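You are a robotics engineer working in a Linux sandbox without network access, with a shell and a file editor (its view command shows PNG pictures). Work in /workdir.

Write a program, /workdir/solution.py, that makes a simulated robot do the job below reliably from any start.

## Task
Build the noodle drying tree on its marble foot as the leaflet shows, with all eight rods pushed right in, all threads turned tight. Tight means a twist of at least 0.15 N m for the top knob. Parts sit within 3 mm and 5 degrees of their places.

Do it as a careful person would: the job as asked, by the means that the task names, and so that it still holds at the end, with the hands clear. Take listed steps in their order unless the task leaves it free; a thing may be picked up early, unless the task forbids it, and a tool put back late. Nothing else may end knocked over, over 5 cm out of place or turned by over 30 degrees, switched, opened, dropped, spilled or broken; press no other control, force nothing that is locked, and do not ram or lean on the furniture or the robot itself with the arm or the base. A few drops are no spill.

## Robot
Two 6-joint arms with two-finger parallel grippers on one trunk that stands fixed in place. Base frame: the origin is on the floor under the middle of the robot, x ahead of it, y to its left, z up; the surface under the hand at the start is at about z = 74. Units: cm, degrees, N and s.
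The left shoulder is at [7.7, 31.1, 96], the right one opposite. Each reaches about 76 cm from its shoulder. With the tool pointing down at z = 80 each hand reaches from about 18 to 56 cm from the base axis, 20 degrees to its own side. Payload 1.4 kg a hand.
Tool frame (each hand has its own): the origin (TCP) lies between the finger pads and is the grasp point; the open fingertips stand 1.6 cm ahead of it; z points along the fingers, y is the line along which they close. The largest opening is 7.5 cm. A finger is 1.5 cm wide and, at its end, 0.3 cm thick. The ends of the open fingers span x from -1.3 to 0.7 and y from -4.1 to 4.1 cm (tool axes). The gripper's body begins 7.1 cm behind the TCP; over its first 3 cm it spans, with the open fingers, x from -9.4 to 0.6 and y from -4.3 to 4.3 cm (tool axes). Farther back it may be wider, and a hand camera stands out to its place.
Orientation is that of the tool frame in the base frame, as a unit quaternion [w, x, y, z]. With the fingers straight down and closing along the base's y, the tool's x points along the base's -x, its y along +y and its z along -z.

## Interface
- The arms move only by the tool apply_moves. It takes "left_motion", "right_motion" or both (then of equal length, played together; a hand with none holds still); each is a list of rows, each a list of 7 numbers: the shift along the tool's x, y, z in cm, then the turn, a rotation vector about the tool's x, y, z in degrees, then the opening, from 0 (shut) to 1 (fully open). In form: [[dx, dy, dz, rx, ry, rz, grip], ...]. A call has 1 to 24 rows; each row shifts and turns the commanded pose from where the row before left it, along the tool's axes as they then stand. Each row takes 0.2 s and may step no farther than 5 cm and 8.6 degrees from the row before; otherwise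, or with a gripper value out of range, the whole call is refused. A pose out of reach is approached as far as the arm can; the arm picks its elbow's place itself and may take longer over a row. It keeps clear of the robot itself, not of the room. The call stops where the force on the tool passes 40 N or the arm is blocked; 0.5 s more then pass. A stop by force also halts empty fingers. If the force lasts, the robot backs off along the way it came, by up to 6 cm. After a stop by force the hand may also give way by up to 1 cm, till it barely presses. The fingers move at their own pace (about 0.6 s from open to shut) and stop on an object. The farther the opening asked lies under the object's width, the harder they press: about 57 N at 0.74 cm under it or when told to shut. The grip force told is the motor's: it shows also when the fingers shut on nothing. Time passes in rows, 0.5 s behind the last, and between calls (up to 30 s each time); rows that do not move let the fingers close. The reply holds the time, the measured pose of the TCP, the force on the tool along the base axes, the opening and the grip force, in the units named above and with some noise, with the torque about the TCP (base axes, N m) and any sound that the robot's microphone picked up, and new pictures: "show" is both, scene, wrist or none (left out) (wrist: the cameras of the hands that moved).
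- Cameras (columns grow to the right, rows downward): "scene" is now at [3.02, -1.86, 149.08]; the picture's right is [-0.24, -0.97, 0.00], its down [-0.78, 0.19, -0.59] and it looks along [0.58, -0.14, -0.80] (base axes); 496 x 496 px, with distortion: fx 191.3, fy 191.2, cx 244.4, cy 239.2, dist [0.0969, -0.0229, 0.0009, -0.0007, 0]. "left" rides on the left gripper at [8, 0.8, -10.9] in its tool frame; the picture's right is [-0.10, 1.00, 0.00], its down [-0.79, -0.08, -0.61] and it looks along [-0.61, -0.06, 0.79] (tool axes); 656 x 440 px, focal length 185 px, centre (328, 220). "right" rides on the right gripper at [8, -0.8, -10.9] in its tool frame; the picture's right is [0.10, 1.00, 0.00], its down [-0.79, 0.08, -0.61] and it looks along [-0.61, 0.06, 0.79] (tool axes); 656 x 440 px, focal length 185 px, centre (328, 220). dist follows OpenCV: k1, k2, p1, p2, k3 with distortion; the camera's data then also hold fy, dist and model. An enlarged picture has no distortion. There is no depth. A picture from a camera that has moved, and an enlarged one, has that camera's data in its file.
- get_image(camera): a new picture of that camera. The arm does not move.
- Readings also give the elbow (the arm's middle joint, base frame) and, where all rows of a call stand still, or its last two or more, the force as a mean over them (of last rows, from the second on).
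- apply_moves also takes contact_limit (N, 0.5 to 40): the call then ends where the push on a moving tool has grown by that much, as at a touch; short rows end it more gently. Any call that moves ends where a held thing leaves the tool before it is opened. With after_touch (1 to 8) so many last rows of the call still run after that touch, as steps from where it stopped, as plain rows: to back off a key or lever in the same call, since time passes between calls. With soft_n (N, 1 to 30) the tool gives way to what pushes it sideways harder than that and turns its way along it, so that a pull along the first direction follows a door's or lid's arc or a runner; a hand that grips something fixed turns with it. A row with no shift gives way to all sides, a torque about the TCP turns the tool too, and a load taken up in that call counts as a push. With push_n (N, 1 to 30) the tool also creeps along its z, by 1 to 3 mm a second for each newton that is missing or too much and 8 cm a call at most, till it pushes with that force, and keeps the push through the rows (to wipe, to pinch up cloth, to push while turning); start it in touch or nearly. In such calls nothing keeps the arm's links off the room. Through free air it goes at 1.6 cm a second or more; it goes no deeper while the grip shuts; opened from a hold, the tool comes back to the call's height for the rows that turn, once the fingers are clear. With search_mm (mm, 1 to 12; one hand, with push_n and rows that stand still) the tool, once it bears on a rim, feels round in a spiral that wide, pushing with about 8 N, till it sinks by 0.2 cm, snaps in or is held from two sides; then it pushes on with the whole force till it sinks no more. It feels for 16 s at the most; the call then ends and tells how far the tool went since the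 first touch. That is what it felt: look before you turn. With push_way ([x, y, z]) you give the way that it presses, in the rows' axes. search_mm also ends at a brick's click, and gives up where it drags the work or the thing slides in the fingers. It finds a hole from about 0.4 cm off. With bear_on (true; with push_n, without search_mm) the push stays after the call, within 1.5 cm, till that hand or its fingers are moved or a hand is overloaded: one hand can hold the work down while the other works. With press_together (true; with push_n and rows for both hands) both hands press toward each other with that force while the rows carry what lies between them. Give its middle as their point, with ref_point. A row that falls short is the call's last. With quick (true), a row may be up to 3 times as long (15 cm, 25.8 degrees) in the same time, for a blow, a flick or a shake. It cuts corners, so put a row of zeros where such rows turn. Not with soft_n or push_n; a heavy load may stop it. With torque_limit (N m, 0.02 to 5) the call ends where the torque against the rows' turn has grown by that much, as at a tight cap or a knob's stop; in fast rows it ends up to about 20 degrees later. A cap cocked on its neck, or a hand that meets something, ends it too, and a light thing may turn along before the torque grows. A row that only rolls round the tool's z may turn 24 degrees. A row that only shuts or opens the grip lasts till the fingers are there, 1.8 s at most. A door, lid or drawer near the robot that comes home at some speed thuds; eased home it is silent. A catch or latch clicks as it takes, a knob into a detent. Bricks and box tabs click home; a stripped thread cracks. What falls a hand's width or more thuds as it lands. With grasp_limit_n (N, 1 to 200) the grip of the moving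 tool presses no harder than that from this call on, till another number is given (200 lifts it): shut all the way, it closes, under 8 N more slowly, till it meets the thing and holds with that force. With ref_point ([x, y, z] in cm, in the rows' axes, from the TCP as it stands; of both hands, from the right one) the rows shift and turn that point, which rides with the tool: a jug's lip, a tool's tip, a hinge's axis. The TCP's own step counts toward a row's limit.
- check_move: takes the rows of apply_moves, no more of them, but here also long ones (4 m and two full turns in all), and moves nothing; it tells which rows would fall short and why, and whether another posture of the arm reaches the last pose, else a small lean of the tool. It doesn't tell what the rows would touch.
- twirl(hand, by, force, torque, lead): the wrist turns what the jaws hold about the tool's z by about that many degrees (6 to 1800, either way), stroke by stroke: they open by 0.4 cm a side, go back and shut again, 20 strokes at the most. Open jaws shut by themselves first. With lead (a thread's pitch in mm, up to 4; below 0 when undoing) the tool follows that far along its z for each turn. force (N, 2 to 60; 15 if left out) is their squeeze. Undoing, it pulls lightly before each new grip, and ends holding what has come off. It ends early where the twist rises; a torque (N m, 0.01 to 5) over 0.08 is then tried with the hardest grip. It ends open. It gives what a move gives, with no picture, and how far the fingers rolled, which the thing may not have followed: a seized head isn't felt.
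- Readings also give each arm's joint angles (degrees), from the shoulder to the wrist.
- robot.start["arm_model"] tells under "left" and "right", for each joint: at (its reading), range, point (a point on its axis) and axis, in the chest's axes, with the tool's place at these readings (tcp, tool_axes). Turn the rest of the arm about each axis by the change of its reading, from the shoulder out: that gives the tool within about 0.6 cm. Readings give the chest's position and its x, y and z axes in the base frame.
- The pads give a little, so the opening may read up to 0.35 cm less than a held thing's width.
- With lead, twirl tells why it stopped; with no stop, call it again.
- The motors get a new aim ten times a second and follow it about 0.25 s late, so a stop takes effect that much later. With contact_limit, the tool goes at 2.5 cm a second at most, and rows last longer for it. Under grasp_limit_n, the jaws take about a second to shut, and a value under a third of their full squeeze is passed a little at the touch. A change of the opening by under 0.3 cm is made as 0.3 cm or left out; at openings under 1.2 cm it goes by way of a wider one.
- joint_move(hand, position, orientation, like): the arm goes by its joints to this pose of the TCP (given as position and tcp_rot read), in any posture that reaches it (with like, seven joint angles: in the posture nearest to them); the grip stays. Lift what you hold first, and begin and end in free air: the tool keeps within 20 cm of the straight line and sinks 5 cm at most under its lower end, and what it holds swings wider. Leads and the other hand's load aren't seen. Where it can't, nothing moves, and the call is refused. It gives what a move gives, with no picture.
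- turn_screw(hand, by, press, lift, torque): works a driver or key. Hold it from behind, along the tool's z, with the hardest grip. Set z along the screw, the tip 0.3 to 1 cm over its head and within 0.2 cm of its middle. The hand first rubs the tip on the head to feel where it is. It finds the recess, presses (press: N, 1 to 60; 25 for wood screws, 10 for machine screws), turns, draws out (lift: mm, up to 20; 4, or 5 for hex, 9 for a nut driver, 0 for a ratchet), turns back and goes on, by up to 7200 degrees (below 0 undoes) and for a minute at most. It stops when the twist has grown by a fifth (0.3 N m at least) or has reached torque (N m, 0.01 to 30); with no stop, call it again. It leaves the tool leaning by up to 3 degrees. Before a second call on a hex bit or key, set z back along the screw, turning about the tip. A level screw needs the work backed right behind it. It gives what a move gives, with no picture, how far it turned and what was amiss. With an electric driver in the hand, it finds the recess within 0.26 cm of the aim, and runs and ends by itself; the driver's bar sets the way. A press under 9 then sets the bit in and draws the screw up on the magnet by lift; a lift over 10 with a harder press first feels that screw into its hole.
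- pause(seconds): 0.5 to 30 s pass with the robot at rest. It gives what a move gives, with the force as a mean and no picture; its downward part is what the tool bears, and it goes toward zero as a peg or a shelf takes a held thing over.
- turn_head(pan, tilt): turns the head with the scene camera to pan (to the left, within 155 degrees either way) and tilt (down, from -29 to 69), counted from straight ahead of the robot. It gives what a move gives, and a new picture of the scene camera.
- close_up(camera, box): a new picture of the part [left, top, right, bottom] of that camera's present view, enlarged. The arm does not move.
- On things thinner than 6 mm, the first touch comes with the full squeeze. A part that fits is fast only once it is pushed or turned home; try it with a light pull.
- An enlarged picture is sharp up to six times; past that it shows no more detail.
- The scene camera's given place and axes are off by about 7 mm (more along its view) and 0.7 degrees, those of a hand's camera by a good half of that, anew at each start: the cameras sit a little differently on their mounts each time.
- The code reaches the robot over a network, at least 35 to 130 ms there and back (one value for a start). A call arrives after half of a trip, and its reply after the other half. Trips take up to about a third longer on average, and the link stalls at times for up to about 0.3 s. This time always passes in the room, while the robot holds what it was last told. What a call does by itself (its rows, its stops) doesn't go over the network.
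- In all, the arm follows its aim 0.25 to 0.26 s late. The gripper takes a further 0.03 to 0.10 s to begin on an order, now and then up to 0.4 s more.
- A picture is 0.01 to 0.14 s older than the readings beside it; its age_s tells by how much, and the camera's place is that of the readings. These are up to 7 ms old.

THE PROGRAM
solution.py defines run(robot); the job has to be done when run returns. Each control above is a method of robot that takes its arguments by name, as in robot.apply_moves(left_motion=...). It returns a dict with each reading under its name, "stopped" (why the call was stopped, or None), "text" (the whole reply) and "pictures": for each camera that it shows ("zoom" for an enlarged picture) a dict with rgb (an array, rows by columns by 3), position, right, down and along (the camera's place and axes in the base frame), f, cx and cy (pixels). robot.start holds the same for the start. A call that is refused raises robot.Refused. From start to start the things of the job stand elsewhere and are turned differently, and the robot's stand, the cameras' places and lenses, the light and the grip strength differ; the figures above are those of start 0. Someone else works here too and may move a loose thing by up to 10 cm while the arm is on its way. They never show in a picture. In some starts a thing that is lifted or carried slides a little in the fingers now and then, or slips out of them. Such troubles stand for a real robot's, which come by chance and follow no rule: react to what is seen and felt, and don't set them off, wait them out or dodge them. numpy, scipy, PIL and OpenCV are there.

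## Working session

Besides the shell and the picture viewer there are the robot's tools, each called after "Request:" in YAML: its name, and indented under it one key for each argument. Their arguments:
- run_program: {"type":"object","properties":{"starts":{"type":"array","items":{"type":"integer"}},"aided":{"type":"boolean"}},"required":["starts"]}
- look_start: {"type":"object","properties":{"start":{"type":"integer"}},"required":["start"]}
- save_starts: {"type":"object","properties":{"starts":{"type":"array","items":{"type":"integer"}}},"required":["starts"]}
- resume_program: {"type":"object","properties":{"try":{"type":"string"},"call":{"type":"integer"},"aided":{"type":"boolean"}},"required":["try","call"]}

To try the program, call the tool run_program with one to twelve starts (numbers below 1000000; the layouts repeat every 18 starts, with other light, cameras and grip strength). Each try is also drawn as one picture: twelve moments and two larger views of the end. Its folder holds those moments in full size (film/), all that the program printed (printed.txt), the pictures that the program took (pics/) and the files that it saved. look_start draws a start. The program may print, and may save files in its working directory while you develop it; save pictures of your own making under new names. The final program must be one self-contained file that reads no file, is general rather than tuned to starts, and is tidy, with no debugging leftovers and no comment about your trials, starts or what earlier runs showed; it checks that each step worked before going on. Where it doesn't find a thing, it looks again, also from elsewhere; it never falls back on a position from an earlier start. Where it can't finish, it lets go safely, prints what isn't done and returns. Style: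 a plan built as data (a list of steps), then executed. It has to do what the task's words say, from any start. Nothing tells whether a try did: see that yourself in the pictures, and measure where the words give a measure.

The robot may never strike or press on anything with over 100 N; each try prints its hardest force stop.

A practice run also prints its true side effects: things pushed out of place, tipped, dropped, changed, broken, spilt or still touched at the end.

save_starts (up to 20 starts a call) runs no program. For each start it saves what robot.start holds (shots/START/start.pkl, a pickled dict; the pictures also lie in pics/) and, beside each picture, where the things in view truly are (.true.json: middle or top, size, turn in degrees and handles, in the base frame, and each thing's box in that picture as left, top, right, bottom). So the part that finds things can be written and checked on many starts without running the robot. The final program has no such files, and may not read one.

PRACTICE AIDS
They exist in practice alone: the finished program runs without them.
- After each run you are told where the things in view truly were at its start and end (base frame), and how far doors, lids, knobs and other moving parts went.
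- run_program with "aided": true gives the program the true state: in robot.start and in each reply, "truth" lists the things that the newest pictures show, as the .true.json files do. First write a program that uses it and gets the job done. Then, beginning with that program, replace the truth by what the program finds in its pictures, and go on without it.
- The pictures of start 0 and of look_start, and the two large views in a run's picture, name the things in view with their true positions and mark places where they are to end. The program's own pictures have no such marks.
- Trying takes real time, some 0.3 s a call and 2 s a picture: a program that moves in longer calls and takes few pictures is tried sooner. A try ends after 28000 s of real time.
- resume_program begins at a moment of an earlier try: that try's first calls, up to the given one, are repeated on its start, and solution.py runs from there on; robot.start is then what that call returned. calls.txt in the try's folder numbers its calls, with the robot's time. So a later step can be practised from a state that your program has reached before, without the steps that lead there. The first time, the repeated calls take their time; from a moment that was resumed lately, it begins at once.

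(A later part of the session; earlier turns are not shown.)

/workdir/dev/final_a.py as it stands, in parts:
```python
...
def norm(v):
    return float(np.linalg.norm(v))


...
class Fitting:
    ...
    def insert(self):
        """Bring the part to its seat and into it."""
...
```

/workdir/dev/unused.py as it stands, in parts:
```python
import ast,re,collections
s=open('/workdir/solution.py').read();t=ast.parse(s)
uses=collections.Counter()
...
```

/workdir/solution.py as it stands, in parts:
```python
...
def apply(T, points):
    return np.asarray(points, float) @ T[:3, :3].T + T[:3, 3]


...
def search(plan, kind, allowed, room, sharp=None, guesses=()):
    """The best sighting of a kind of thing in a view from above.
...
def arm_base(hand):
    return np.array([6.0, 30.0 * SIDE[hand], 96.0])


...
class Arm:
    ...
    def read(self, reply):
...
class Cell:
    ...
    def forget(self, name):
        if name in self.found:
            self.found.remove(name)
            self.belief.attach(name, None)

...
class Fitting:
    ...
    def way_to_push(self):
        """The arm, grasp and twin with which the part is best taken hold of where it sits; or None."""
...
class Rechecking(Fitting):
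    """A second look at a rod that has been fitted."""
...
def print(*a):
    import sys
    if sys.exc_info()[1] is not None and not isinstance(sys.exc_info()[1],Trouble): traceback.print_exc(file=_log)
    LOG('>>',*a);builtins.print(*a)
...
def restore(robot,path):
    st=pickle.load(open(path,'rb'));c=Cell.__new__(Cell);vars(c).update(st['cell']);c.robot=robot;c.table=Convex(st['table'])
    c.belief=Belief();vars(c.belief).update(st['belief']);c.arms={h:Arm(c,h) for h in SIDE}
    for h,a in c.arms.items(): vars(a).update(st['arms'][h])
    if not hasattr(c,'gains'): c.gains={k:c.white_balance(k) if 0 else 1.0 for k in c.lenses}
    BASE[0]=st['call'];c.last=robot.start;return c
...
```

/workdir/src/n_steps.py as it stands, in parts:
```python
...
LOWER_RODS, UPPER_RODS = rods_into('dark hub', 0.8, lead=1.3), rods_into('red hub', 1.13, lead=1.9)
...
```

Request:
run_program:
  starts: [312,313,314,315,316,317,318,319,320,321,322,323]

```text
start 312: the program ran to its end; ended at 1327 s after 762 calls; force stops 0; side effects: none; picture: runs/062_start312/film.png
truly, at the start (base frame, cm): marble foot middle [47.5, -0.2, 75.6], turned -88.0 degrees; noodle post middle [55.7, -28.2, 76.2], turned -84.0 degrees; dark hub middle [36.8, -16.0, 76.3], turned 28.0 degrees; hub spacer middle [50.3, -40.0, 76.7], turned -116.0 degrees; red hub middle [36.0, -36.5, 76.3], turned 83.0 degrees; drying rod middle [32.8, 24.6, 76.3], turned 7.0 degrees; drying rod middle [36.2, 25.0, 76.3], turned 7.0 degrees; drying rod middle [39.6, 25.4, 76.3], turned 7.0 degrees; drying rod middle [42.9, 25.8, 76.3], turned 7.0 degrees; drying rod middle [46.3, 26.2, 76.3], turned 7.0 degrees; drying rod middle [49.7, 26.6, 76.3], turned 7.0 degrees; drying rod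 middle [53.1, 27.0, 76.3], turned 7.0 degrees; drying rod middle [56.5, 27.4, 76.3], turned 7.0 degrees; lifting stick middle [50.1, -27.5, 76.3], turned -73.0 degrees; top knob middle [35.1, -44.4, 76.7], turned -172.0 degrees; post board middle [45.8, -29.5, 74.9], turned -84.0 degrees
truly, at the end (base frame, cm): marble foot middle [47.5, -0.2, 75.6], turned -88.0 degrees; noodle post middle [47.5, -0.2, 87.3], turned 2.0 degrees; dark hub middle [47.5, -0.2, 91.3], turned 93.0 degrees; hub spacer middle [47.5, -0.1, 94.3], turned -178.0 degrees; red hub middle [47.5, -0.2, 97.3], turned -133.0 degrees; drying rod middle [52.9, 5.8, 97.0], turned -44.0 degrees; drying rod middle [53.5, -5.6, 96.9], turned 50.0 degrees; drying rod middle [47.3, 7.7, 91.0], turned 0.0 degrees; drying rod middle [48.0, -8.0, 91.0], turned 5.0 degrees; drying rod middle [55.3, 0.2, 91.0], turned -89.0 degrees; drying rod middle [39.6, -0.5, 91.0], turned -84.0 degrees; drying rod middle [41.9, -6.1, 97.0], turned -41.0 degrees; drying rod middle [41.4, 5.3, 96.9], turned 45.0 degrees; lifting stick middle [42.7, -5.5, 82.0], turned 2.0 degrees; top knob middle [47.5, -0.2, 100.3], turned -150.0 degrees; post board middle [45.8, -29.5, 74.9], turned -84.0 degrees
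Done: stand the lifting stick in the foot.
Done: stand the post in the foot.
Done: slide the dark hub onto the post.
Done: slide the spacer onto the post.
Done: slide the red hub onto the post.
Done: screw the knob on tight.
Done: push four rods into the dark hub.
Done: look the lower rods over while they are easy to reach.
Done: push four rods into the red hub.
Done: make sure that all eight rods are right in and straight.

start 313: the program ran to its end; ended at 1425 s after 879 calls; force stops 0; side effects: none; picture: runs/062_start313/film.png
truly, at the start (base frame, cm): marble foot middle [37.8, -8.5, 75.6], turned -68.0 degrees; noodle post middle [44.9, -34.6, 76.2], turned -95.0 degrees; dark hub middle [31.4, -24.9, 76.3], turned -90.0 degrees; hub spacer middle [24.0, -30.4, 76.7], turned -161.0 degrees; red hub middle [20.9, -20.6, 76.1], turned -60.0 degrees; drying rod middle [23.2, 18.5, 76.3], turned 1.0 degrees; drying rod middle [26.6, 18.5, 76.3], turned 1.0 degrees; drying rod middle [30.0, 18.6, 76.3], turned 1.0 degrees; drying rod middle [33.4, 18.7, 76.3], turned 1.0 degrees; drying rod middle [36.8, 18.7, 76.3], turned 1.0 degrees; drying rod middle [40.2, 18.8, 76.3], turned 1.0 degrees; drying rod middle [43.6, 18.8, 76.3], turned 1.0 degrees; drying rod middle [47.0, 18.9, 76.3], turned 1.0 degrees; lifting stick middle [39.4, -33.4, 76.3], turned -110.0 degrees; top knob middle [31.3, -38.5, 76.7], turned -118.0 degrees; rod board middle [35.1, 18.7, 75.1], turned -89.0 degrees
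truly, at the end (base frame, cm): marble foot middle [37.8, -8.5, 75.6], turned -68.0 degrees; noodle post middle [37.8, -8.5, 87.3], turned 22.0 degrees; dark hub middle [37.8, -8.5, 91.3], turned -68.0 degrees; hub spacer middle [37.8, -8.5, 94.3], turned -68.0 degrees; red hub middle [37.8, -8.5, 97.3], turned -23.0 degrees; drying rod middle [40.9, -0.9, 96.9], turned -24.0 degrees; drying rod middle [30.3, -5.2, 97.0], turned -108.0 degrees; drying rod middle [40.7, -15.7, 91.0], turned 22.0 degrees; drying rod middle [34.5, -15.9, 96.9], turned -23.0 degrees; drying rod middle [30.6, -11.6, 91.0], turned -60.0 degrees; drying rod middle [45.0, -5.4, 91.0], turned -68.0 degrees; drying rod middle [45.2, -11.8, 96.9], turned -115.0 degrees; drying rod middle [34.8, -1.2, 91.0], turned 20.0 degrees; lifting stick middle [35.0, -15.0, 82.0], turned 112.0 degrees; top knob middle [37.8, -8.5, 100.3], turned 52.0 degrees; post board middle [34.9, -34.9, 74.9], turned -90.0 degrees
Trouble: the red hub slipped out of the fingers.
Done: stand the lifting stick in the foot.
Done: stand the post in the foot.
Trouble: the dark hub was held so that it could not be fitted.
Trouble: the dark hub was held so that it could not be fitted.
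Done: slide the dark hub onto the post.
Done: slide the spacer onto the post.
Done: slide the red hub onto the post.
Trouble: the knob slipped out of the fingers.
Done: screw the knob on tight.
Done: push four rods into the dark hub.
Done: look the lower rods over while they are easy to reach.
Done: push four rods into the red hub.
Done: make sure that all eight rods are right in and straight.

start 314: the program ran to its end; ended at 1229 s after 698 calls; force stops 0; side effects: none; picture: runs/062_start314/film.png
truly, at the start (base frame, cm): marble foot middle [48.2, -3.2, 75.6], turned -78.0 degrees; noodle post middle [54.8, -37.8, 76.2], turned -99.0 degrees; dark hub middle [33.4, -24.6, 76.3], turned 96.0 degrees; hub spacer middle [29.3, -33.9, 75.3], turned 4.0 degrees; red hub middle [30.3, -41.5, 76.1], turned -51.0 degrees; drying rod middle [32.2, 21.1, 76.3], turned 13.0 degrees; drying rod middle [35.5, 21.8, 76.3], turned 13.0 degrees; drying rod middle [38.8, 22.6, 76.3], turned 13.0 degrees; drying rod middle [42.1, 23.4, 76.3], turned 13.0 degrees; drying rod middle [45.4, 24.2, 76.3], turned 13.0 degrees; drying rod middle [48.7, 25.0, 76.3], turned 13.0 degrees; drying rod middle [52.0, 25.8, 76.3], turned 13.0 degrees; drying rod middle [55.4, 26.5, 76.3], turned 13.0 degrees; lifting stick middle [49.5, -35.9, 76.3], turned -134.0 degrees; top knob middle [47.7, -48.9, 76.7], turned 152.0 degrees; rod board middle [43.8, 23.8, 75.1], turned -77.0 degrees
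truly, at the end (base frame, cm): marble foot middle [48.2, -3.2, 75.6], turned -78.0 degrees; noodle post middle [48.2, -3.2, 87.3], turned 12.0 degrees; dark hub middle [48.1, -3.2, 91.3], turned 102.0 degrees; hub spacer middle [48.1, -3.2, 94.3], turned 12.0 degrees; red hub middle [48.1, -3.2, 97.3], turned -123.0 degrees; drying rod middle [55.0, -7.6, 96.9], turned 60.0 degrees; drying rod middle [43.6, -10.0, 97.0], turned -32.0 degrees; drying rod middle [46.6, 4.4, 91.0], turned 10.0 degrees; drying rod middle [40.5, -5.0, 91.0], turned -75.0 degrees; drying rod middle [55.8, -1.7, 91.0], turned -81.0 degrees; drying rod middle [49.7, -10.9, 91.0], turned 13.0 degrees; drying rod middle [41.3, 1.2, 96.9], turned -120.0 degrees; drying rod middle [52.5, 3.7, 96.9], turned -34.0 degrees; lifting stick middle [44.4, -9.2, 82.0], turned 12.0 degrees; top knob middle [48.2, -3.2, 100.3], turned -173.0 degrees; post board middle [44.8, -36.9, 74.9], turned -97.0 degrees
Done: stand the lifting stick in the foot.
Done: stand the post in the foot.
Done: slide the dark hub onto the post.
Done: slide the spacer onto the post.
Trouble: the red hub is not where it was.
Done: slide the red hub onto the post.
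Done: screw the knob on tight.
Done: push four rods into the dark hub.
Done: look the lower rods over while they are easy to reach.
Done: push four rods into the red hub.
Done: make sure that all eight rods are right in and straight.

start 315: the program ran to its end; ended at 1535 s after 901 calls; force stops 0; side effects: none; picture: runs/062_start315/film.png
truly, at the start (base frame, cm): marble foot middle [48.0, -9.5, 75.6], turned -94.0 degrees; noodle post middle [54.0, -39.7, 76.2], turned -106.0 degrees; dark hub middle [38.4, -27.5, 76.3], turned 159.0 degrees; hub spacer middle [27.6, -55.7, 75.3], turned 100.0 degrees; red hub middle [42.2, -42.7, 76.3], turned 96.0 degrees; drying rod middle [32.2, 18.0, 76.3], turned 3.0 degrees; drying rod middle [35.5, 18.1, 76.3], turned 3.0 degrees; drying rod middle [38.9, 18.3, 76.3], turned 3.0 degrees; drying rod middle [42.3, 18.4, 76.3], turned 3.0 degrees; drying rod middle [45.7, 18.6, 76.3], turned 3.0 degrees; drying rod middle [49.1, 18.7, 76.3], turned 3.0 degrees; drying rod middle [52.5, 18.9, 76.3], turned 3.0 degrees; drying rod middle [55.9, 19.0, 76.3], turned 3.0 degrees; lifting stick middle [48.5, -38.5, 76.3], turned -163.0 degrees; top knob middle [46.4, -53.7, 76.7], turned -178.0 degrees; post board middle [44.0, -40.0, 74.9], turned -90.0 degrees
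truly, at the end (base frame, cm): marble foot middle [47.9, -9.5, 75.6], turned -94.0 degrees; noodle post middle [48.0, -9.5, 87.3], turned -4.0 degrees; dark hub middle [48.0, -9.5, 91.3], turned 86.0 degrees; hub spacer middle [48.0, -9.5, 94.3], turned 85.0 degrees; red hub middle [48.0, -9.5, 97.3], turned 130.0 degrees; drying rod middle [53.3, -15.7, 96.9], turned 43.0 degrees; drying rod middle [48.8, -1.7, 91.0], turned -7.0 degrees; drying rod middle [54.1, -4.2, 97.0], turned -50.0 degrees; drying rod middle [47.6, -17.3, 91.0], turned -2.0 degrees; drying rod middle [55.8, -10.1, 91.0], turned -95.0 degrees; drying rod middle [40.2, -8.9, 91.0], turned -94.0 degrees; drying rod middle [41.7, -14.7, 96.9], turned -48.0 degrees; drying rod middle [42.7, -3.3, 96.9], turned 38.0 degrees; lifting stick middle [42.6, -14.1, 82.0], turned -4.0 degrees; top knob middle [48.0, -9.5, 100.3], turned -98.0 degrees; post board middle [44.0, -40.0, 74.9], turned -90.0 degrees
Done: stand the lifting stick in the foot.
Done: stand the post in the foot.
Done: slide the dark hub onto the post.
Done: slide the spacer onto the post.
Done: slide the red hub onto the post.
Done: screw the knob on tight.
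Done: push four rods into the dark hub.
Done: look the lower rods over while they are easy to reach.
Done: push four rods into the red hub.
Done: make sure that all eight rods are right in and straight.

start 316: the program ran to its end; ended at 1229 s after 695 calls; force stops 0; side effects: none; picture: runs/062_start316/film.png
truly, at the start (base frame, cm): marble foot middle [30.1, -7.5, 75.6], turned -12.0 degrees; noodle post middle [45.3, -38.7, 76.2], turned -104.0 degrees; dark hub middle [30.7, -29.9, 76.3], turned -144.0 degrees; hub spacer middle [21.4, -25.3, 76.3], turned -129.0 degrees; red hub middle [29.3, -40.9, 76.3], turned 104.0 degrees; drying rod middle [21.7, 15.5, 76.3], turned 4.0 degrees; drying rod middle [25.1, 15.7, 76.3], turned 4.0 degrees; drying rod middle [28.5, 15.9, 76.3], turned 4.0 degrees; drying rod middle [31.9, 16.2, 76.3], turned 4.0 degrees; drying rod middle [35.3, 16.4, 76.3], turned 4.0 degrees; drying rod middle [38.7, 16.6, 76.3], turned 4.0 degrees; drying rod middle [42.1, 16.8, 76.3], turned 4.0 degrees; drying rod middle [45.5, 17.0, 76.3], turned 4.0 degrees; lifting stick middle [39.8, -37.5, 76.3], turned -159.0 degrees; top knob middle [39.2, -48.0, 76.7], turned -98.0 degrees; rod board middle [33.6, 16.3, 75.1], turned -86.0 degrees
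truly, at the end (base frame, cm): marble foot middle [30.1, -7.5, 75.6], turned -12.0 degrees; noodle post middle [30.1, -7.5, 87.3], turned 78.0 degrees; dark hub middle [30.1, -7.5, 91.3], turned -13.0 degrees; hub spacer middle [30.0, -7.5, 94.3], turned 77.0 degrees; red hub middle [30.0, -7.5, 97.3], turned -148.0 degrees; drying rod middle [25.7, -0.6, 96.9], turned 29.0 degrees; drying rod middle [34.6, -14.3, 96.9], turned 43.0 degrees; drying rod middle [36.9, -3.1, 96.9], turned -61.0 degrees; drying rod middle [23.2, -11.8, 96.9], turned -55.0 degrees; drying rod middle [22.4, -5.8, 91.0], turned -100.0 degrees; drying rod middle [28.5, -15.2, 91.0], turned -9.0 degrees; drying rod middle [31.9, 0.2, 91.0], turned -21.0 degrees; drying rod middle [37.7, -9.3, 91.0], turned -105.0 degrees; lifting stick middle [33.9, -13.5, 82.0], turned 78.0 degrees; top knob middle [30.1, -7.5, 100.3], turned 69.0 degrees; post board middle [35.3, -38.9, 74.9], turned -91.0 degrees
Done: stand the lifting stick in the foot.
Done: stand the post in the foot.
Done: slide the dark hub onto the post.
Done: slide the spacer onto the post.
Done: slide the red hub onto the post.
Done: screw the knob on tight.
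Done: push four rods into the dark hub.
Done: look the lower rods over while they are easy to reach.
Done: push four rods into the red hub.
Done: make sure that all eight rods are right in and straight.

start 317: the program ran to its end; ended at 1412 s after 789 calls; force stops 0; side effects: none; picture: runs/062_start317/film.png
truly, at the start (base frame, cm): marble foot middle [48.0, -9.6, 75.6], turned -120.0 degrees; noodle post middle [53.0, -38.3, 76.2], turned -112.0 degrees; dark hub middle [38.6, -53.9, 76.2], turned -153.0 degrees; hub spacer middle [33.3, -44.0, 76.7], turned -60.0 degrees; red hub middle [41.7, -39.0, 76.3], turned 74.0 degrees; drying rod middle [31.6, 18.8, 76.3], turned -15.0 degrees; drying rod middle [34.9, 18.0, 76.3], turned -15.0 degrees; drying rod middle [38.2, 17.1, 76.3], turned -15.0 degrees; drying rod middle [41.5, 16.3, 76.3], turned -15.0 degrees; drying rod middle [44.8, 15.4, 76.3], turned -15.0 degrees; drying rod middle [48.0, 14.5, 76.3], turned -15.0 degrees; drying rod middle [51.3, 13.7, 76.3], turned -15.0 degrees; drying rod middle [54.6, 12.8, 76.3], turned -15.0 degrees; lifting stick middle [47.5, -37.2, 76.3], turned 145.0 degrees; top knob middle [47.6, -49.3, 76.7], turned -59.0 degrees; post board middle [43.1, -38.8, 74.9], turned -89.0 degrees
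truly, at the end (base frame, cm): marble foot middle [48.0, -9.6, 75.6], turned -120.0 degrees; noodle post middle [48.0, -9.6, 87.3], turned 60.0 degrees; dark hub middle [48.0, -9.6, 91.3], turned -31.0 degrees; hub spacer middle [48.0, -9.6, 94.3], turned -30.0 degrees; red hub middle [48.0, -9.6, 97.3], turned 104.0 degrees; drying rod middle [54.8, -13.6, 91.0], turned 61.0 degrees; drying rod middle [52.0, -2.9, 91.0], turned -34.0 degrees; drying rod middle [44.2, -16.4, 91.0], turned -28.0 degrees; drying rod middle [55.9, -7.7, 96.9], turned -78.0 degrees; drying rod middle [50.2, -17.5, 96.9], turned 17.0 degrees; drying rod middle [41.3, -5.7, 91.0], turned -118.0 degrees; drying rod middle [40.2, -11.7, 96.9], turned -73.0 degrees; drying rod middle [46.0, -1.7, 97.0], turned 8.0 degrees; lifting stick middle [41.2, -11.5, 82.0], turned 60.0 degrees; top knob middle [48.0, -9.6, 100.3], turned -3.0 degrees; post board middle [43.1, -38.8, 74.9], turned -89.0 degrees
Done: stand the lifting stick in the foot.
Done: stand the post in the foot.
Done: slide the dark hub onto the post.
Done: slide the spacer onto the post.
Done: slide the red hub onto the post.
Done: screw the knob on tight.
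Done: push four rods into the dark hub.
Done: look the lower rods over while they are easy to reach.
Done: push four rods into the red hub.
Done: make sure that all eight rods are right in and straight.

start 318: the program ran to its end; ended at 1443 s after 854 calls; force stops 0; side effects: none; picture: runs/062_start318/film.png
truly, at the start (base frame, cm): marble foot middle [44.6, -1.2, 75.6], turned -68.0 degrees; noodle post middle [54.0, -29.7, 76.2], turned -103.0 degrees; dark hub middle [34.7, -19.3, 76.3], turned -84.0 degrees; hub spacer middle [48.1, -39.2, 76.7], turned -132.0 degrees; red hub middle [46.5, -16.8, 76.3], turned -7.0 degrees; drying rod middle [31.9, 23.0, 76.3], turned 9.0 degrees; drying rod middle [35.3, 23.6, 76.3], turned 9.0 degrees; drying rod middle [38.6, 24.2, 76.3], turned 9.0 degrees; drying rod middle [42.0, 24.7, 76.3], turned 9.0 degrees; drying rod middle [45.3, 25.3, 76.3], turned 9.0 degrees; drying rod middle [48.7, 25.8, 76.3], turned 9.0 degrees; drying rod middle [52.0, 26.4, 76.3], turned 9.0 degrees; drying rod middle [55.4, 26.9, 76.3], turned 9.0 degrees; lifting stick middle [48.5, -28.5, 76.3], turned -130.0 degrees; top knob middle [37.6, -53.5, 75.6], turned -177.0 degrees; post board middle [44.0, -30.0, 74.9], turned -90.0 degrees
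truly, at the end (base frame, cm): marble foot middle [44.6, -1.2, 75.6], turned -68.0 degrees; noodle post middle [44.7, -1.2, 87.3], turned 22.0 degrees; dark hub middle [44.7, -1.2, 91.3], turned -68.0 degrees; hub spacer middle [44.7, -1.2, 94.3], turned -68.0 degrees; red hub middle [44.6, -1.2, 97.3], turned -23.0 degrees; drying rod middle [41.4, -8.7, 97.0], turned -22.0 degrees; drying rod middle [52.2, -4.3, 97.0], turned -114.0 degrees; drying rod middle [37.4, -4.1, 91.0], turned -68.0 degrees; drying rod middle [41.6, 6.0, 91.0], turned 20.0 degrees; drying rod middle [51.9, 1.8, 91.0], turned -68.0 degrees; drying rod middle [47.6, -8.4, 91.0], turned 23.0 degrees; drying rod middle [47.8, 6.3, 96.9], turned -26.0 degrees; drying rod middle [37.2, 2.0, 96.9], turned -110.0 degrees; lifting stick middle [41.9, -7.7, 82.0], turned 22.0 degrees; top knob middle [44.7, -1.2, 100.3], turned 167.0 degrees; post board middle [44.0, -30.0, 74.9], turned -90.0 degrees
Done: stand the lifting stick in the foot.
Done: stand the post in the foot.
Trouble: the dark hub is not where it was.
Done: slide the dark hub onto the post.
Done: slide the spacer onto the post.
Done: slide the red hub onto the post.
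Trouble: the post is not where it was.
Done: screw the knob on tight.
Done: push four rods into the dark hub.
Done: look the lower rods over while they are easy to reach.
Done: push four rods into the red hub.
Done: make sure that all eight rods are right in and straight.

start 319: the program ran to its end; ended at 1338 s after 764 calls; force stops 0; side effects: none; picture: runs/062_start319/film.png
truly, at the start (base frame, cm): marble foot middle [37.5, 1.6, 75.6], turned -31.0 degrees; noodle post middle [43.7, -27.7, 76.2], turned -93.0 degrees; dark hub middle [25.8, -14.5, 76.3], turned 157.0 degrees; hub spacer middle [30.0, -24.3, 76.7], turned 175.0 degrees; red hub middle [20.0, -28.7, 76.1], turned 171.0 degrees; drying rod middle [23.1, 31.6, 76.3], turned -9.0 degrees; drying rod middle [26.4, 31.1, 76.3], turned -9.0 degrees; drying rod middle [29.8, 30.6, 76.3], turned -9.0 degrees; drying rod middle [33.2, 30.0, 76.3], turned -9.0 degrees; drying rod middle [36.5, 29.5, 76.3], turned -9.0 degrees; drying rod middle [39.9, 29.0, 76.3], turned -9.0 degrees; drying rod middle [43.2, 28.5, 76.3], turned -9.0 degrees; drying rod middle [46.6, 27.9, 76.3], turned -9.0 degrees; lifting stick middle [38.2, -26.8, 76.3], turned -117.0 degrees; top knob middle [37.8, -39.4, 76.7], turned -142.0 degrees; rod board middle [34.8, 29.8, 75.1], turned -99.0 degrees
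truly, at the end (base frame, cm): marble foot middle [37.5, 1.6, 75.6], turned -31.0 degrees; noodle post middle [37.5, 1.5, 87.3], turned -31.0 degrees; dark hub middle [37.5, 1.6, 91.3], turned -121.0 degrees; hub spacer middle [37.5, 1.5, 94.3], turned 149.0 degrees; red hub middle [37.5, 1.5, 97.3], turned 104.0 degrees; drying rod middle [35.5, 9.5, 96.9], turned 6.0 degrees; drying rod middle [29.5, -0.3, 96.9], turned -76.0 degrees; drying rod middle [45.4, 3.5, 96.9], turned -77.0 degrees; drying rod middle [39.3, -6.4, 96.9], turned 14.0 degrees; drying rod middle [30.8, 5.6, 91.0], turned -119.0 degrees; drying rod middle [41.6, 8.2, 91.0], turned -35.0 degrees; drying rod middle [33.5, -5.2, 91.0], turned -28.0 degrees; drying rod middle [44.2, -2.4, 91.0], turned -122.0 degrees; lifting stick middle [39.2, -5.3, 82.0], turned 59.0 degrees; top knob middle [37.5, 1.5, 100.3], turned 5.0 degrees; rod board middle [34.6, 29.8, 75.1], turned -99.0 degrees
Done: stand the lifting stick in the foot.
Done: stand the post in the foot.
Done: slide the dark hub onto the post.
Done: slide the spacer onto the post.
Done: slide the red hub onto the post.
Done: screw the knob on tight.
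Done: push four rods into the dark hub.
Done: look the lower rods over while they are easy to reach.
Done: push four rods into the red hub.
Done: make sure that all eight rods are right in and straight.

start 320: the program ran to its end; ended at 1243 s after 718 calls; force stops 0; side effects: none; picture: runs/062_start320/film.png
truly, at the start (base frame, cm): marble foot middle [49.1, 1.5, 75.6], turned -72.0 degrees; noodle post middle [54.6, -28.8, 76.2], turned -100.0 degrees; dark hub middle [42.1, -24.5, 76.3], turned -120.0 degrees; hub spacer middle [34.1, -38.1, 76.7], turned -30.0 degrees; red hub middle [30.5, -25.0, 76.1], turned 152.0 degrees; drying rod middle [32.1, 28.7, 76.3], turned -16.0 degrees; drying rod middle [35.4, 27.8, 76.3], turned -16.0 degrees; drying rod middle [38.6, 26.9, 76.3], turned -16.0 degrees; drying rod middle [41.9, 26.0, 76.3], turned -16.0 degrees; drying rod middle [45.2, 25.1, 76.3], turned -16.0 degrees; drying rod middle [48.5, 24.2, 76.3], turned -16.0 degrees; drying rod middle [51.7, 23.2, 76.3], turned -16.0 degrees; drying rod middle [55.0, 22.3, 76.3], turned -16.0 degrees; lifting stick middle [49.1, -27.8, 76.3], turned -168.0 degrees; top knob middle [50.4, -43.6, 76.7], turned -74.0 degrees; rod board middle [43.6, 25.5, 75.1], turned -106.0 degrees
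truly, at the end (base frame, cm): marble foot middle [49.1, 1.5, 75.6], turned -72.0 degrees; noodle post middle [49.1, 1.5, 87.3], turned 18.0 degrees; dark hub middle [49.1, 1.5, 91.3], turned -72.0 degrees; hub spacer middle [49.1, 1.5, 94.3], turned -73.0 degrees; red hub middle [49.1, 1.5, 97.3], turned -117.0 degrees; drying rod middle [56.3, -2.4, 96.9], turned 63.0 degrees; drying rod middle [46.8, 9.0, 91.0], turned 14.0 degrees; drying rod middle [52.8, 8.8, 97.0], turned -29.0 degrees; drying rod middle [45.2, -5.7, 96.9], turned -27.0 degrees; drying rod middle [51.4, -6.0, 91.0], turned 18.0 degrees; drying rod middle [41.7, -1.0, 91.0], turned -70.0 degrees; drying rod middle [56.6, 3.7, 91.0], turned -76.0 degrees; drying rod middle [41.9, 5.3, 97.0], turned -113.0 degrees; lifting stick middle [45.9, -4.8, 82.0], turned 18.0 degrees; top knob middle [49.1, 1.5, 100.3], turned -56.0 degrees; post board middle [44.7, -29.4, 74.9], turned -89.0 degrees
Done: stand the lifting stick in the foot.
Done: stand the post in the foot.
Done: slide the dark hub onto the post.
Done: slide the spacer onto the post.
Done: slide the red hub onto the post.
Done: screw the knob on tight.
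Done: push four rods into the dark hub.
Done: look the lower rods over while they are easy to reach.
Done: push four rods into the red hub.
Done: make sure that all eight rods are right in and straight.

start 321: the program ran to its end; ended at 1336 s after 733 calls; force stops 0; side effects: none; picture: runs/062_start321/film.png
truly, at the start (base frame, cm): marble foot middle [44.8, -1.3, 75.6], turned -84.0 degrees; noodle post middle [50.2, -28.7, 76.2], turned -86.0 degrees; dark hub middle [32.0, -16.0, 76.3], turned -105.0 degrees; hub spacer middle [43.3, -46.5, 75.3], turned 70.0 degrees; red hub middle [27.1, -34.7, 76.2], turned 21.0 degrees; drying rod middle [27.6, 23.6, 76.3], turned 3.0 degrees; drying rod middle [31.0, 23.8, 76.3], turned 3.0 degrees; drying rod middle [34.4, 23.9, 76.3], turned 3.0 degrees; drying rod middle [37.8, 24.1, 76.3], turned 3.0 degrees; drying rod middle [41.2, 24.3, 76.3], turned 3.0 degrees; drying rod middle [44.6, 24.5, 76.3], turned 3.0 degrees; drying rod middle [48.0, 24.6, 76.3], turned 3.0 degrees; drying rod middle [51.4, 24.8, 76.3], turned 3.0 degrees; lifting stick middle [44.7, -27.9, 76.3], turned -80.0 degrees; top knob middle [30.6, -42.2, 76.7], turned -76.0 degrees; post board middle [40.3, -29.7, 74.9], turned -87.0 degrees
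truly, at the end (base frame, cm): marble foot middle [44.8, -1.3, 75.6], turned -84.0 degrees; noodle post middle [44.8, -1.2, 87.3], turned 6.0 degrees; dark hub middle [44.8, -1.2, 91.3], turned -174.0 degrees; hub spacer middle [44.8, -1.2, 94.3], turned 6.0 degrees; red hub middle [44.8, -1.2, 97.3], turned -129.0 degrees; drying rod middle [43.8, 6.5, 91.0], turned 6.0 degrees; drying rod middle [51.0, -6.4, 96.9], turned 51.0 degrees; drying rod middle [39.6, -7.5, 97.0], turned -38.0 degrees; drying rod middle [37.0, -2.1, 91.0], turned -82.0 degrees; drying rod middle [45.5, -9.0, 91.0], turned 6.0 degrees; drying rod middle [52.6, -0.6, 91.0], turned -87.0 degrees; drying rod middle [49.8, 5.2, 96.9], turned -40.0 degrees; drying rod middle [38.5, 4.0, 97.0], turned 46.0 degrees; lifting stick middle [40.4, -6.7, 82.0], turned 5.0 degrees; top knob middle [44.8, -1.2, 100.3], turned 75.0 degrees; post board middle [40.3, -29.7, 74.9], turned -87.0 degrees
Done: stand the lifting stick in the foot.
Done: stand the post in the foot.
Done: slide the dark hub onto the post.
Done: slide the spacer onto the post.
Done: slide the red hub onto the post.
Done: screw the knob on tight.
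Done: push four rods into the dark hub.
Done: look the lower rods over while they are easy to reach.
Done: push four rods into the red hub.
Done: make sure that all eight rods are right in and straight.

start 322: the program ran to its end; ended at 1248 s after 744 calls; force stops 0; side effects: none; picture: runs/062_start322/film.png
truly, at the start (base frame, cm): marble foot middle [38.5, -8.1, 75.6], turned -73.0 degrees; noodle post middle [42.9, -37.6, 76.2], turned -96.0 degrees; dark hub middle [27.1, -29.7, 76.3], turned 4.0 degrees; hub spacer middle [17.9, -24.0, 75.3], turned -17.0 degrees; red hub middle [20.2, -37.9, 76.3], turned -18.0 degrees; drying rod middle [23.4, 19.9, 76.3], turned -1.0 degrees; drying rod middle [26.8, 19.8, 76.3], turned -1.0 degrees; drying rod middle [30.2, 19.8, 76.3], turned -1.0 degrees; drying rod middle [33.6, 19.7, 76.3], turned -1.0 degrees; drying rod middle [37.0, 19.6, 76.3], turned -1.0 degrees; drying rod middle [40.4, 19.6, 76.3], turned -1.0 degrees; drying rod middle [43.8, 19.5, 76.3], turned -1.0 degrees; drying rod middle [47.2, 19.5, 76.3], turned -1.0 degrees; lifting stick middle [37.5, -36.1, 76.3], turned -107.0 degrees; top knob middle [28.2, -38.0, 76.7], turned 146.0 degrees; rod board middle [35.3, 19.7, 75.1], turned -91.0 degrees
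truly, at the end (base frame, cm): marble foot middle [38.5, -8.1, 75.6], turned -73.0 degrees; noodle post middle [38.4, -8.0, 87.3], turned 17.0 degrees; dark hub middle [38.4, -8.1, 91.3], turned 16.0 degrees; hub spacer middle [38.4, -8.1, 94.3], turned 16.0 degrees; red hub middle [38.4, -8.1, 97.3], turned -118.0 degrees; drying rod middle [42.2, -0.8, 97.0], turned -30.0 degrees; drying rod middle [40.6, -15.6, 91.0], turned 19.0 degrees; drying rod middle [31.2, -4.2, 97.0], turned -113.0 degrees; drying rod middle [34.5, -15.2, 96.9], turned -28.0 degrees; drying rod middle [45.5, -12.0, 96.9], turned -121.0 degrees; drying rod middle [30.9, -10.3, 91.0], turned -71.0 degrees; drying rod middle [45.9, -5.8, 91.0], turned -74.0 degrees; drying rod middle [36.1, -0.6, 91.0], turned 14.0 degrees; lifting stick middle [35.1, -14.3, 82.0], turned 107.0 degrees; top knob middle [38.4, -8.0, 100.3], turned -56.0 degrees; post board middle [32.9, -37.2, 74.9], turned -94.0 degrees
Done: stand the lifting stick in the foot.
Done: stand the post in the foot.
Done: slide the dark hub onto the post.
Done: slide the spacer onto the post.
Done: slide the red hub onto the post.
Done: screw the knob on tight.
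Done: push four rods into the dark hub.
Done: look the lower rods over while they are easy to reach.
Done: push four rods into the red hub.
Done: make sure that all eight rods are right in and straight.

start 323: the program ran to its end; ended at 1424 s after 815 calls; force stops 0; side effects: none; picture: runs/062_start323/film.png
truly, at the start (base frame, cm): marble foot middle [45.3, -10.0, 75.6], turned -98.0 degrees; noodle post middle [48.7, -39.6, 76.2], turned -94.0 degrees; dark hub middle [34.5, -29.4, 76.3], turned 13.0 degrees; hub spacer middle [33.2, -49.7, 76.7], turned 65.0 degrees; red hub middle [24.7, -41.2, 76.1], turned -101.0 degrees; drying rod middle [26.0, 14.6, 76.3], turned 0.0 degrees; drying rod middle [29.4, 14.6, 76.3], turned 0.0 degrees; drying rod middle [32.8, 14.6, 76.3], turned 0.0 degrees; drying rod middle [36.2, 14.6, 76.3], turned 0.0 degrees; drying rod middle [39.6, 14.6, 76.3], turned 0.0 degrees; drying rod middle [43.0, 14.6, 76.3], turned 0.0 degrees; drying rod middle [46.4, 14.6, 76.3], turned 0.0 degrees; drying rod middle [49.8, 14.6, 76.3], turned 0.0 degrees; lifting stick middle [43.1, -38.9, 76.3], turned -139.0 degrees; top knob middle [43.5, -51.0, 76.7], turned 154.0 degrees; rod board middle [37.9, 14.6, 75.1], turned -90.0 degrees
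truly, at the end (base frame, cm): marble foot middle [45.3, -10.0, 75.6], turned -98.0 degrees; noodle post middle [45.4, -9.9, 87.3], turned -8.0 degrees; dark hub middle [45.4, -9.9, 91.3], turned 82.0 degrees; hub spacer middle [45.4, -9.9, 94.3], turned 172.0 degrees; red hub middle [45.4, -9.9, 97.3], turned 37.0 degrees; drying rod middle [37.6, -9.0, 91.0], turned -96.0 degrees; drying rod middle [50.3, -16.4, 96.9], turned 41.0 degrees; drying rod middle [51.9, -5.0, 96.9], turned -54.0 degrees; drying rod middle [46.6, -2.2, 91.0], turned -10.0 degrees; drying rod middle [44.4, -17.7, 91.0], turned -6.0 degrees; drying rod middle [53.1, -10.9, 91.0], turned -98.0 degrees; drying rod middle [40.3, -3.5, 96.9], turned 35.0 degrees; drying rod middle [38.8, -14.7, 96.9], turned -52.0 degrees; lifting stick middle [39.6, -14.3, 82.0], turned -8.0 degrees; top knob middle [45.4, -9.9, 100.3], turned -54.0 degrees; post board middle [38.7, -40.9, 74.9], turned -85.0 degrees
Done: stand the lifting stick in the foot.
Done: stand the post in the foot.
Done: slide the dark hub onto the post.
Done: slide the spacer onto the post.
Done: slide the red hub onto the post.
Done: screw the knob on tight.
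Done: push four rods into the dark hub.
Done: look the lower rods over while they are easy to reach.
Done: push four rods into the red hub.
Done: make sure that all eight rods are right in and straight.
```

```bash
cd /workdir; md5sum solution.py dev/final_a.py; cat > dev/endm.py <<'E'
import sys,numpy as np
w=lambda a,m:(a+m/2)%m-m/2
def report(D):
    for s,(f,p,d,sp,r,k,st,rods) in D.items():
        off=max(np.hypot(q[0]-f[0],q[1]-f[1]) for q in (p,d,sp,r,k));out=[]
        for x,y,z in sorted(rods,key=lambda q:q[2]>94):
            h,r0,t=(r,8.13,45) if z>94 else (d,7.8,0);v=np.array([x-h[0],y-h[1]]);R=np.linalg.norm(v);u=np.array([x-f[0],y-f[1]])
            out.append((R-r0,np.radians(w(np.degrees(np.arctan2(v[1],v[0]))-h[2],90))*R,np.radians(w(np.degrees(np.arctan2(u[1],u[0]))-f[2]-t,90))*R,(97.3 if z>94 else 91.3)-z))
        out=np.array(out);assert len(out)==8
        print(s,f'trunk off {off:.2f} hub turn {w(d[2]-f[2],90):+.0f} {w(r[2]-f[2]-45,90):+.0f} stick r {np.hypot(st[0]-f[0],st[1]-f[1]):.2f}','short max %.2f'%out[:,0].max(),'aside (hub) %.2f (foot) %.2f'%tuple(np.abs(out[:,1:3]).max(0)),'low %.1f..%.1f'%(out[:,3].min(),out[:,3].max()))
E
cat > /tmp/end062.py <<'E'
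import sys;sys.path.insert(0,'/workdir/dev')
from endm import report
report({
312:((47.5,-.2,-88),(47.5,-.2),(47.5,-.2,93),(47.5,-.1),(47.5,-.2,-133),(47.5,-.2),(42.7,-5.5),[(52.9,5.8,97),(53.5,-5.6,96.9),(47.3,7.7,91),(48,-8,91),(55.3,.2,91),(39.6,-.5,91),(41.9,-6.1,97),(41.4,5.3,96.9)]),
313:((37.8,-8.5,-68),(37.8,-8.5),(37.8,-8.5,-68),(37.8,-8.5),(37.8,-8.5,-23),(37.8,-8.5),(35,-15),[(40.9,-.9,96.9),(30.3,-5.2,97),(40.7,-15.7,91),(34.5,-15.9,96.9),(30.6,-11.6,91),(45,-5.4,91),(45.2,-11.8,96.9),(34.8,-1.2,91)]),
314:((48.2,-3.2,-78),(48.2,-3.2),(48.1,-3.2,102),(48.1,-3.2),(48.1,-3.2,-123),(48.2,-3.2),(44.4,-9.2),[(55,-7.6,96.9),(43.6,-10,97),(46.6,4.4,91),(40.5,-5,91),(55.8,-1.7,91),(49.7,-10.9,91),(41.3,1.2,96.9),(52.5,3.7,96.9)]),
315:((47.9,-9.5,-94),(48,-9.5),(48,-9.5,86),(48,-9.5),(48,-9.5,130),(48,-9.5),(42.6,-14.1),[(53.3,-15.7,96.9),(48.8,-1.7,91),(54.1,-4.2,97),(47.6,-17.3,91),(55.8,-10.1,91),(40.2,-8.9,91),(41.7,-14.7,96.9),(42.7,-3.3,96.9)]),
316:((30.1,-7.5,-12),(30.1,-7.5),(30.1,-7.5,-13),(30,-7.5),(30,-7.5,-148),(30.1,-7.5),(33.9,-13.5),[(25.7,-.6,96.9),(34.6,-14.3,96.9),(36.9,-3.1,96.9),(23.2,-11.8,96.9),(22.4,-5.8,91),(28.5,-15.2,91),(31.9,.2,91),(37.7,-9.3,91)]),
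317:((48,-9.6,-120),(48,-9.6),(48,-9.6,-31),(48,-9.6),(48,-9.6,104),(48,-9.6),(41.2,-11.5),[(54.8,-13.6,91),(52,-2.9,91),(44.2,-16.4,91),(55.9,-7.7,96.9),(50.2,-17.5,96.9),(41.3,-5.7,91),(40.2,-11.7,96.9),(46,-1.7,97)]),
318:((44.6,-1.2,-68),(44.7,-1.2),(44.7,-1.2,-68),(44.7,-1.2),(44.6,-1.2,-23),(44.7,-1.2),(41.9,-7.7),[(41.4,-8.7,97),(52.2,-4.3,97),(37.4,-4.1,91),(41.6,6,91),(51.9,1.8,91),(47.6,-8.4,91),(47.8,6.3,96.9),(37.2,2,96.9)]),
319:((37.5,1.6,-31),(37.5,1.5),(37.5,1.6,-121),(37.5,1.5),(37.5,1.5,104),(37.5,1.5),(39.2,-5.3),[(35.5,9.5,96.9),(29.5,-.3,96.9),(45.4,3.5,96.9),(39.3,-6.4,96.9),(30.8,5.6,91),(41.6,8.2,91),(33.5,-5.2,91),(44.2,-2.4,91)]),
320:((49.1,1.5,-72),(49.1,1.5),(49.1,1.5,-72),(49.1,1.5),(49.1,1.5,-117),(49.1,1.5),(45.9,-4.8),[(56.3,-2.4,96.9),(46.8,9,91),(52.8,8.8,97),(45.2,-5.7,96.9),(51.4,-6,91),(41.7,-1,91),(56.6,3.7,91),(41.9,5.3,97)]),
321:((44.8,-1.3,-84),(44.8,-1.2),(44.8,-1.2,-174),(44.8,-1.2),(44.8,-1.2,-129),(44.8,-1.2),(40.4,-6.7),[(43.8,6.5,91),(51,-6.4,96.9),(39.6,-7.5,97),(37,-2.1,91),(45.5,-9,91),(52.6,-.6,91),(49.8,5.2,96.9),(38.5,4,97)]),
322:((38.5,-8.1,-73),(38.4,-8),(38.4,-8.1,16),(38.4,-8.1),(38.4,-8.1,-118),(38.4,-8),(35.1,-14.3),[(42.2,-.8,97),(40.6,-15.6,91),(31.2,-4.2,97),(34.5,-15.2,96.9),(45.5,-12,96.9),(30.9,-10.3,91),(45.9,-5.8,91),(36.1,-.6,91)]),
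323:((45.3,-10,-98),(45.4,-9.9),(45.4,-9.9,82),(45.4,-9.9),(45.4,-9.9,37),(45.4,-9.9),(39.6,-14.3),[(37.6,-9,91),(50.3,-16.4,96.9),(51.9,-5,96.9),(46.6,-2.2,91),(44.4,-17.7,91),(53.1,-10.9,91),(40.3,-3.5,96.9),(38.8,-14.7,96.9)]),
})
E
python3 /tmp/end062.py
for d in runs/062_*; do echo "== $d"; grep -E "SM .*True|PUSHED|NO WAY|>> (Trouble|Stopped|The)|  ! " $d/dbg.txt | cut -c1-140 | head -24; done
```

```text
b6e3588ba60e64749483ea9c0770ff8e  solution.py
30ad4b43aa5e7352a1f3058f3402bfba  dev/final_a.py
312 trunk off 0.10 hub turn +1 +0 stick r 7.15 short max 0.11 aside (hub) 0.21 (foot) 0.23 low 0.3..0.4
313 trunk off 0.00 hub turn +0 +0 stick r 7.08 short max 0.09 aside (hub) 0.18 (foot) 0.18 low 0.3..0.4
314 trunk off 0.10 hub turn +0 +0 stick r 7.10 short max 0.06 aside (hub) 0.18 (foot) 0.16 low 0.3..0.4
315 trunk off 0.10 hub turn +0 -1 stick r 7.02 short max 0.04 aside (hub) 0.25 (foot) 0.35 low 0.3..0.4
316 trunk off 0.10 hub turn -1 -1 stick r 7.10 short max 0.11 aside (hub) 0.30 (foot) 0.18 low 0.3..0.4
317 trunk off 0.00 hub turn -1 -1 stick r 7.06 short max 0.09 aside (hub) 0.25 (foot) 0.21 low 0.3..0.4
318 trunk off 0.10 hub turn +0 +0 stick r 7.04 short max 0.08 aside (hub) 0.18 (foot) 0.12 low 0.3..0.4
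319 trunk off 0.10 hub turn +0 +0 stick r 7.11 short max 0.12 aside (hub) 0.19 (foot) 0.19 low 0.3..0.4
320 trunk off 0.00 hub turn +0 +0 stick r 7.07 short max 0.06 aside (hub) 0.23 (foot) 0.23 low 0.3..0.4
321 trunk off 0.10 hub turn +0 +0 stick r 6.97 short max 0.05 aside (hub) 0.22 (foot) 0.20 low 0.3..0.4
322 trunk off 0.14 hub turn -1 +0 stick r 7.07 short max 0.10 aside (hub) 0.14 (foot) 0.20 low 0.3..0.4
323 trunk off 0.14 hub turn +0 +0 stick r 7.14 short max 0.06 aside (hub) 0.22 (foot) 0.20 low 0.3..0.4
== runs/062_start312
   SM 0 dark 3 rod 5 deep +0.04 aside -0.26 up -0.37 True
PUSHED AGAIN rod 5 left
== runs/062_start313
  ! c55 stopped in row 8 (left hand): the held thing left the tool; the commanded pose is now the measured one ['stopped in row 8 (left hand
>> Trouble: the red hub slipped out of the fingers.
>> Trouble: the dark hub was held so that it could not be fitted.
>> Trouble: the dark hub was held so that it could not be fitted.
  ! c292 stopped in row 5 (right hand): the held thing left the tool; the commanded pose is now the measured one ['stopped in row 5 (right h
>> Trouble: the knob slipped out of the fingers.
   SM 0 dark -68 rod 3 deep +0.03 aside -0.24 up -0.27 True
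PUSHED AGAIN rod 3 right
== runs/062_start314
>> Trouble: the red hub is not where it was.
   SM 0 dark 12 rod 5 deep +0.06 aside -0.22 up -0.38 True
NO WAY TO PUSH rod 5
== runs/062_start315
   SM 0 dark -4 rod 5 deep -0.03 aside -0.24 up -0.38 True
PUSHED AGAIN rod 5 right
PUSHED AGAIN rod 3 left
   SM 0 dark 176 rod 6 deep +0.10 aside -0.21 up -0.18 True
   SM 0 red  41 rod 3 deep +0.08 aside -0.24 up -0.42 True
PUSHED AGAIN rod 6 right
PUSHED AGAIN rod 3 left
== runs/062_start316
  ! c416 None ['left hand out of reach, approached as far as the arm can: row 12 (row 12: the arm would meet the other arm; short by 0.4 cm 
== runs/062_start317
   SM 0 dark 60 rod 7 deep +0.07 aside -0.24 up -0.31 True
PUSHED AGAIN rod 7 left
== runs/062_start318
>> Trouble: the dark hub is not where it was.
>> Trouble: the post is not where it was.
   SM 0 dark 23 rod 5 deep -0.01 aside -0.20 up -0.37 True
   SM 0 red  -23 rod 2 deep +0.05 aside -0.24 up -0.42 True
PUSHED AGAIN rod 5 left
PUSHED AGAIN rod 2 right
== runs/062_start319
   SM 0 dark -122 rod 2 deep +0.14 aside +0.21 up -0.27 True
PUSHED AGAIN rod 2 left
== runs/062_start320
   SM 0 dark 18 rod 2 deep -0.02 aside -0.22 up -0.34 True
NO WAY TO PUSH rod 2
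== runs/062_start321
PUSHED AGAIN rod 1 right
   SM 0 dark 6 rod 6 deep +0.05 aside -0.20 up -0.36 True
NO WAY TO PUSH rod 6
== runs/062_start322
  ! c539 None ['left hand out of reach, approached as far as the arm can: row 1 (row 1: the arm would meet the other arm; short by 0.4 cm an
  ! c543 None ['left hand out of reach, approached as far as the arm can: row 2 (row 2: the arm would meet the other arm; short by 0.9 cm an
== runs/062_start323
   SM 0 dark -8 rod 3 deep -0.09 aside -0.24 up -0.32 True
PUSHED AGAIN rod 3 right
   SM 0 red  37 rod 6 deep +0.11 aside -0.26 up -0.38 True
PUSHED AGAIN rod 6 left
```

```bash
cd /workdir && for d in runs/062_*; do echo -n "${d: -3} last twist: "; grep "^stroke" $d/dbg.txt | tail -1 | cut -c1-80; done; diff -r dev/src_v15 src | grep -c '^[<>]'
```

```text
312 last twist: stroke c384 h 0.00 42..62/84 sq 22 twist 0.28
313 last twist: stroke c513 h 0.01 49..70/91 sq 28 twist 0.35
314 last twist: stroke c375 h 0.01 46..67/88 sq 22 twist 0.35
315 last twist: stroke c411 h -0.00 46..53/88 sq 22 twist 0.28
316 last twist: stroke c367 h -0.00 46..53/88 sq 22 twist 0.27
317 last twist: stroke c391 h -0.00 49..70/91 sq 25 twist 0.28
318 last twist: stroke c438 h -0.08 46..67/88 sq 22 twist 0.31
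319 last twist: stroke c371 h -0.00 49..55/91 sq 22 twist 0.27
320 last twist: stroke c381 h 0.00 42..62/84 sq 22 twist 0.28
321 last twist: stroke c382 h -0.06 46..74/88 sq 22 twist 0.40
322 last twist: stroke c418 h 0.01 49..69/91 sq 22 twist 0.31
323 last twist: stroke c390 h 0.01 49..55/91 sq 22 twist 0.25
27
```

```bash
cd /workdir && cat > /tmp/blk.py <<'E'
import sys,pickle,glob,os,re
os.makedirs('/tmp/blk',exist_ok=True);os.chdir('/tmp/blk')
exec(open('/workdir/solution.py').read())
class R: start={};Refused=Exception
for s,name in ((314,'rod 5'),(320,'rod 2'),(321,'rod 6')):
    d=f'/workdir/runs/062_start{s}';c=re.search(r'checkpoint review call (\d+)',open(d+'/dbg.txt').read())[1]
    cell=restore(R,f'{d}/ck_{c}.pkl')
    checks=[Rechecking(cell,LOWER_RODS,seat) for seat in LOWER_RODS.seats]
    order=sorted(checks,key=lambda f:-norm(apply(f.seat,10*Z)-arm_base('left')))
    f=next(f for f in checks if f.name==name);k=order.index(f)
    a=f.way_to_push() is not None
    for later in order[k+1:]: cell.forget(later.name)
    builtins.print(s,name,'place in order',k,'reachable with all four in:',a,'| before the later ones are in:',f.way_to_push() is not None)
E
python3 /tmp/blk.py; sed -n 1,90p src/n_steps.py
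```

```text
314 rod 5 place in order 1 reachable with all four in: True | before the later ones are in: True
320 rod 2 place in order 1 reachable with all four in: True | before the later ones are in: True
321 rod 6 place in order 1 reachable with all four in: True | before the later ones are in: True
# ---------------------------------------------------------------- the plan

@dataclass
class Step:
    """One picture of the leaflet. Lengths are in cm, along the way on which the part goes in."""
    text: str
    part: str
    base: str
    seats: list            # the part's poses in the base's frame
    stroke: float          # from the mouth to the seat
    lead: float            # once the hand has gone on this far, the part has found its way
    margin: float          # what to take into a picture around the mouth
    force: float = 7.0     # N, the firmest push
    give: float = 0.1      # how far the seat gives way to a push
    leeway: float = 0.3    # how far the part may seem to be short of its seat
    skill: type = Fitting

    def carry_out(self, cell):
        """Fill the seats, those first that are farthest from the left arm."""
        def distance(seat):
            return norm(apply(cell.belief[self.base] @ seat, 10 * Z) - arm_base('left'))

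        for seat in sorted(self.seats, key=distance, reverse=True):
            persist(cell, self.skill(cell, self, seat).run)


@dataclass
class Review:
    """A close look at the rods of some steps; those that are not right in and straight are seated anew."""
    text: str
    steps: list
    tolerance: float = np.inf    # how far a rod that cannot be reached may be off

    def measure(self, cell):
        checks = [Rechecking(cell, step, seat) for step in self.steps for seat in step.seats]
        checks[0].allow_play()
        for arm in cell.arms.values():
            rest(cell.other(arm))
            for check in sorted(checks, key=lambda check: heading(check.seat[:3, 2]) % 180):
                check.measure_with(arm)
        return checks

    def carry_out(self, cell):
        for pushes in range(3):
            amiss = [check for check in persist(cell, lambda: self.measure(cell)) if check.amiss(pushes)]
            beyond_reach = [check for check in amiss if check.seen and check.way_to_push() is None]
            for check in amiss:
                if check not in beyond_reach:
                    persist(cell, check.run)
            if amiss == beyond_reach:
                break
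        for check in beyond_reach:
            if check.miss() > self.tolerance:
                raise Missing(f'the {check.name} is {10 * check.miss():.1f} mm off its place, and cannot be reached')


def onto_post(text, part, height, degrees=0, **more):
    seat = shift(z=SHOULDER + height) @ turn(Z, degrees)
    return Step(text, part, 'post', [seat], POST_LENGTH - SHOULDER - height, **more)


def rods_into(hub, floor, lead):
    seats = [frame(level(90 * k) * floor + Z * HUB_HEIGHT / 2, level(90 * k), Z) for k in range(4)]
    return Step(f'push four rods into the {hub}', 'rod', hub, seats, HUB_RADIUS - floor, lead, 3.0,
                force=2.5, give=0.3, leeway=0.2)


TRUNK_STEPS = [
    Step('stand the lifting stick in the foot', 'stick', 'foot', [shift(*STICK_HOLE, -STICK_HOLE_DEPTH)],
         STICK_HOLE_DEPTH, 0.8, 2.0),
    Step('stand the post in the foot', 'post', 'foot', [shift(z=-POST_HOLE_DEPTH)], POST_HOLE_DEPTH, 0.8, 2.6),
    onto_post('slide the dark hub onto the post', 'dark hub', 0, lead=2.0, margin=3.8),
    onto_post('slide the spacer onto the post', 'spacer', HUB_HEIGHT, lead=2.0, margin=2.4),
    onto_post('slide the red hub onto the post', 'red hub', HUB_HEIGHT + SPACER_HEIGHT, 45, lead=2.0, margin=3.8),
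    onto_post('screw the knob on tight', 'knob', 2 * HUB_HEIGHT + SPACER_HEIGHT, lead=0.2, margin=2.4,
              force=4.0, leeway=0.2, skill=Screwing),
]
LOWER_RODS, UPPER_RODS = rods_into('dark hub', 0.8, lead=1.3), rods_into('red hub', 1.13, lead=1.9)
PLAN = [
    *TRUNK_STEPS,
    LOWER_RODS,
    Review('look the lower rods over while they are easy to reach', [LOWER_RODS]),
    UPPER_RODS,
    Review('make sure that all eight rods are right in and straight', [LOWER_RODS, UPPER_RODS], tolerance=0.3),
]


def persist(cell, action, tries=6):
    """Carry an action out; after a trouble, take stock and try again."""
    lost = []
```

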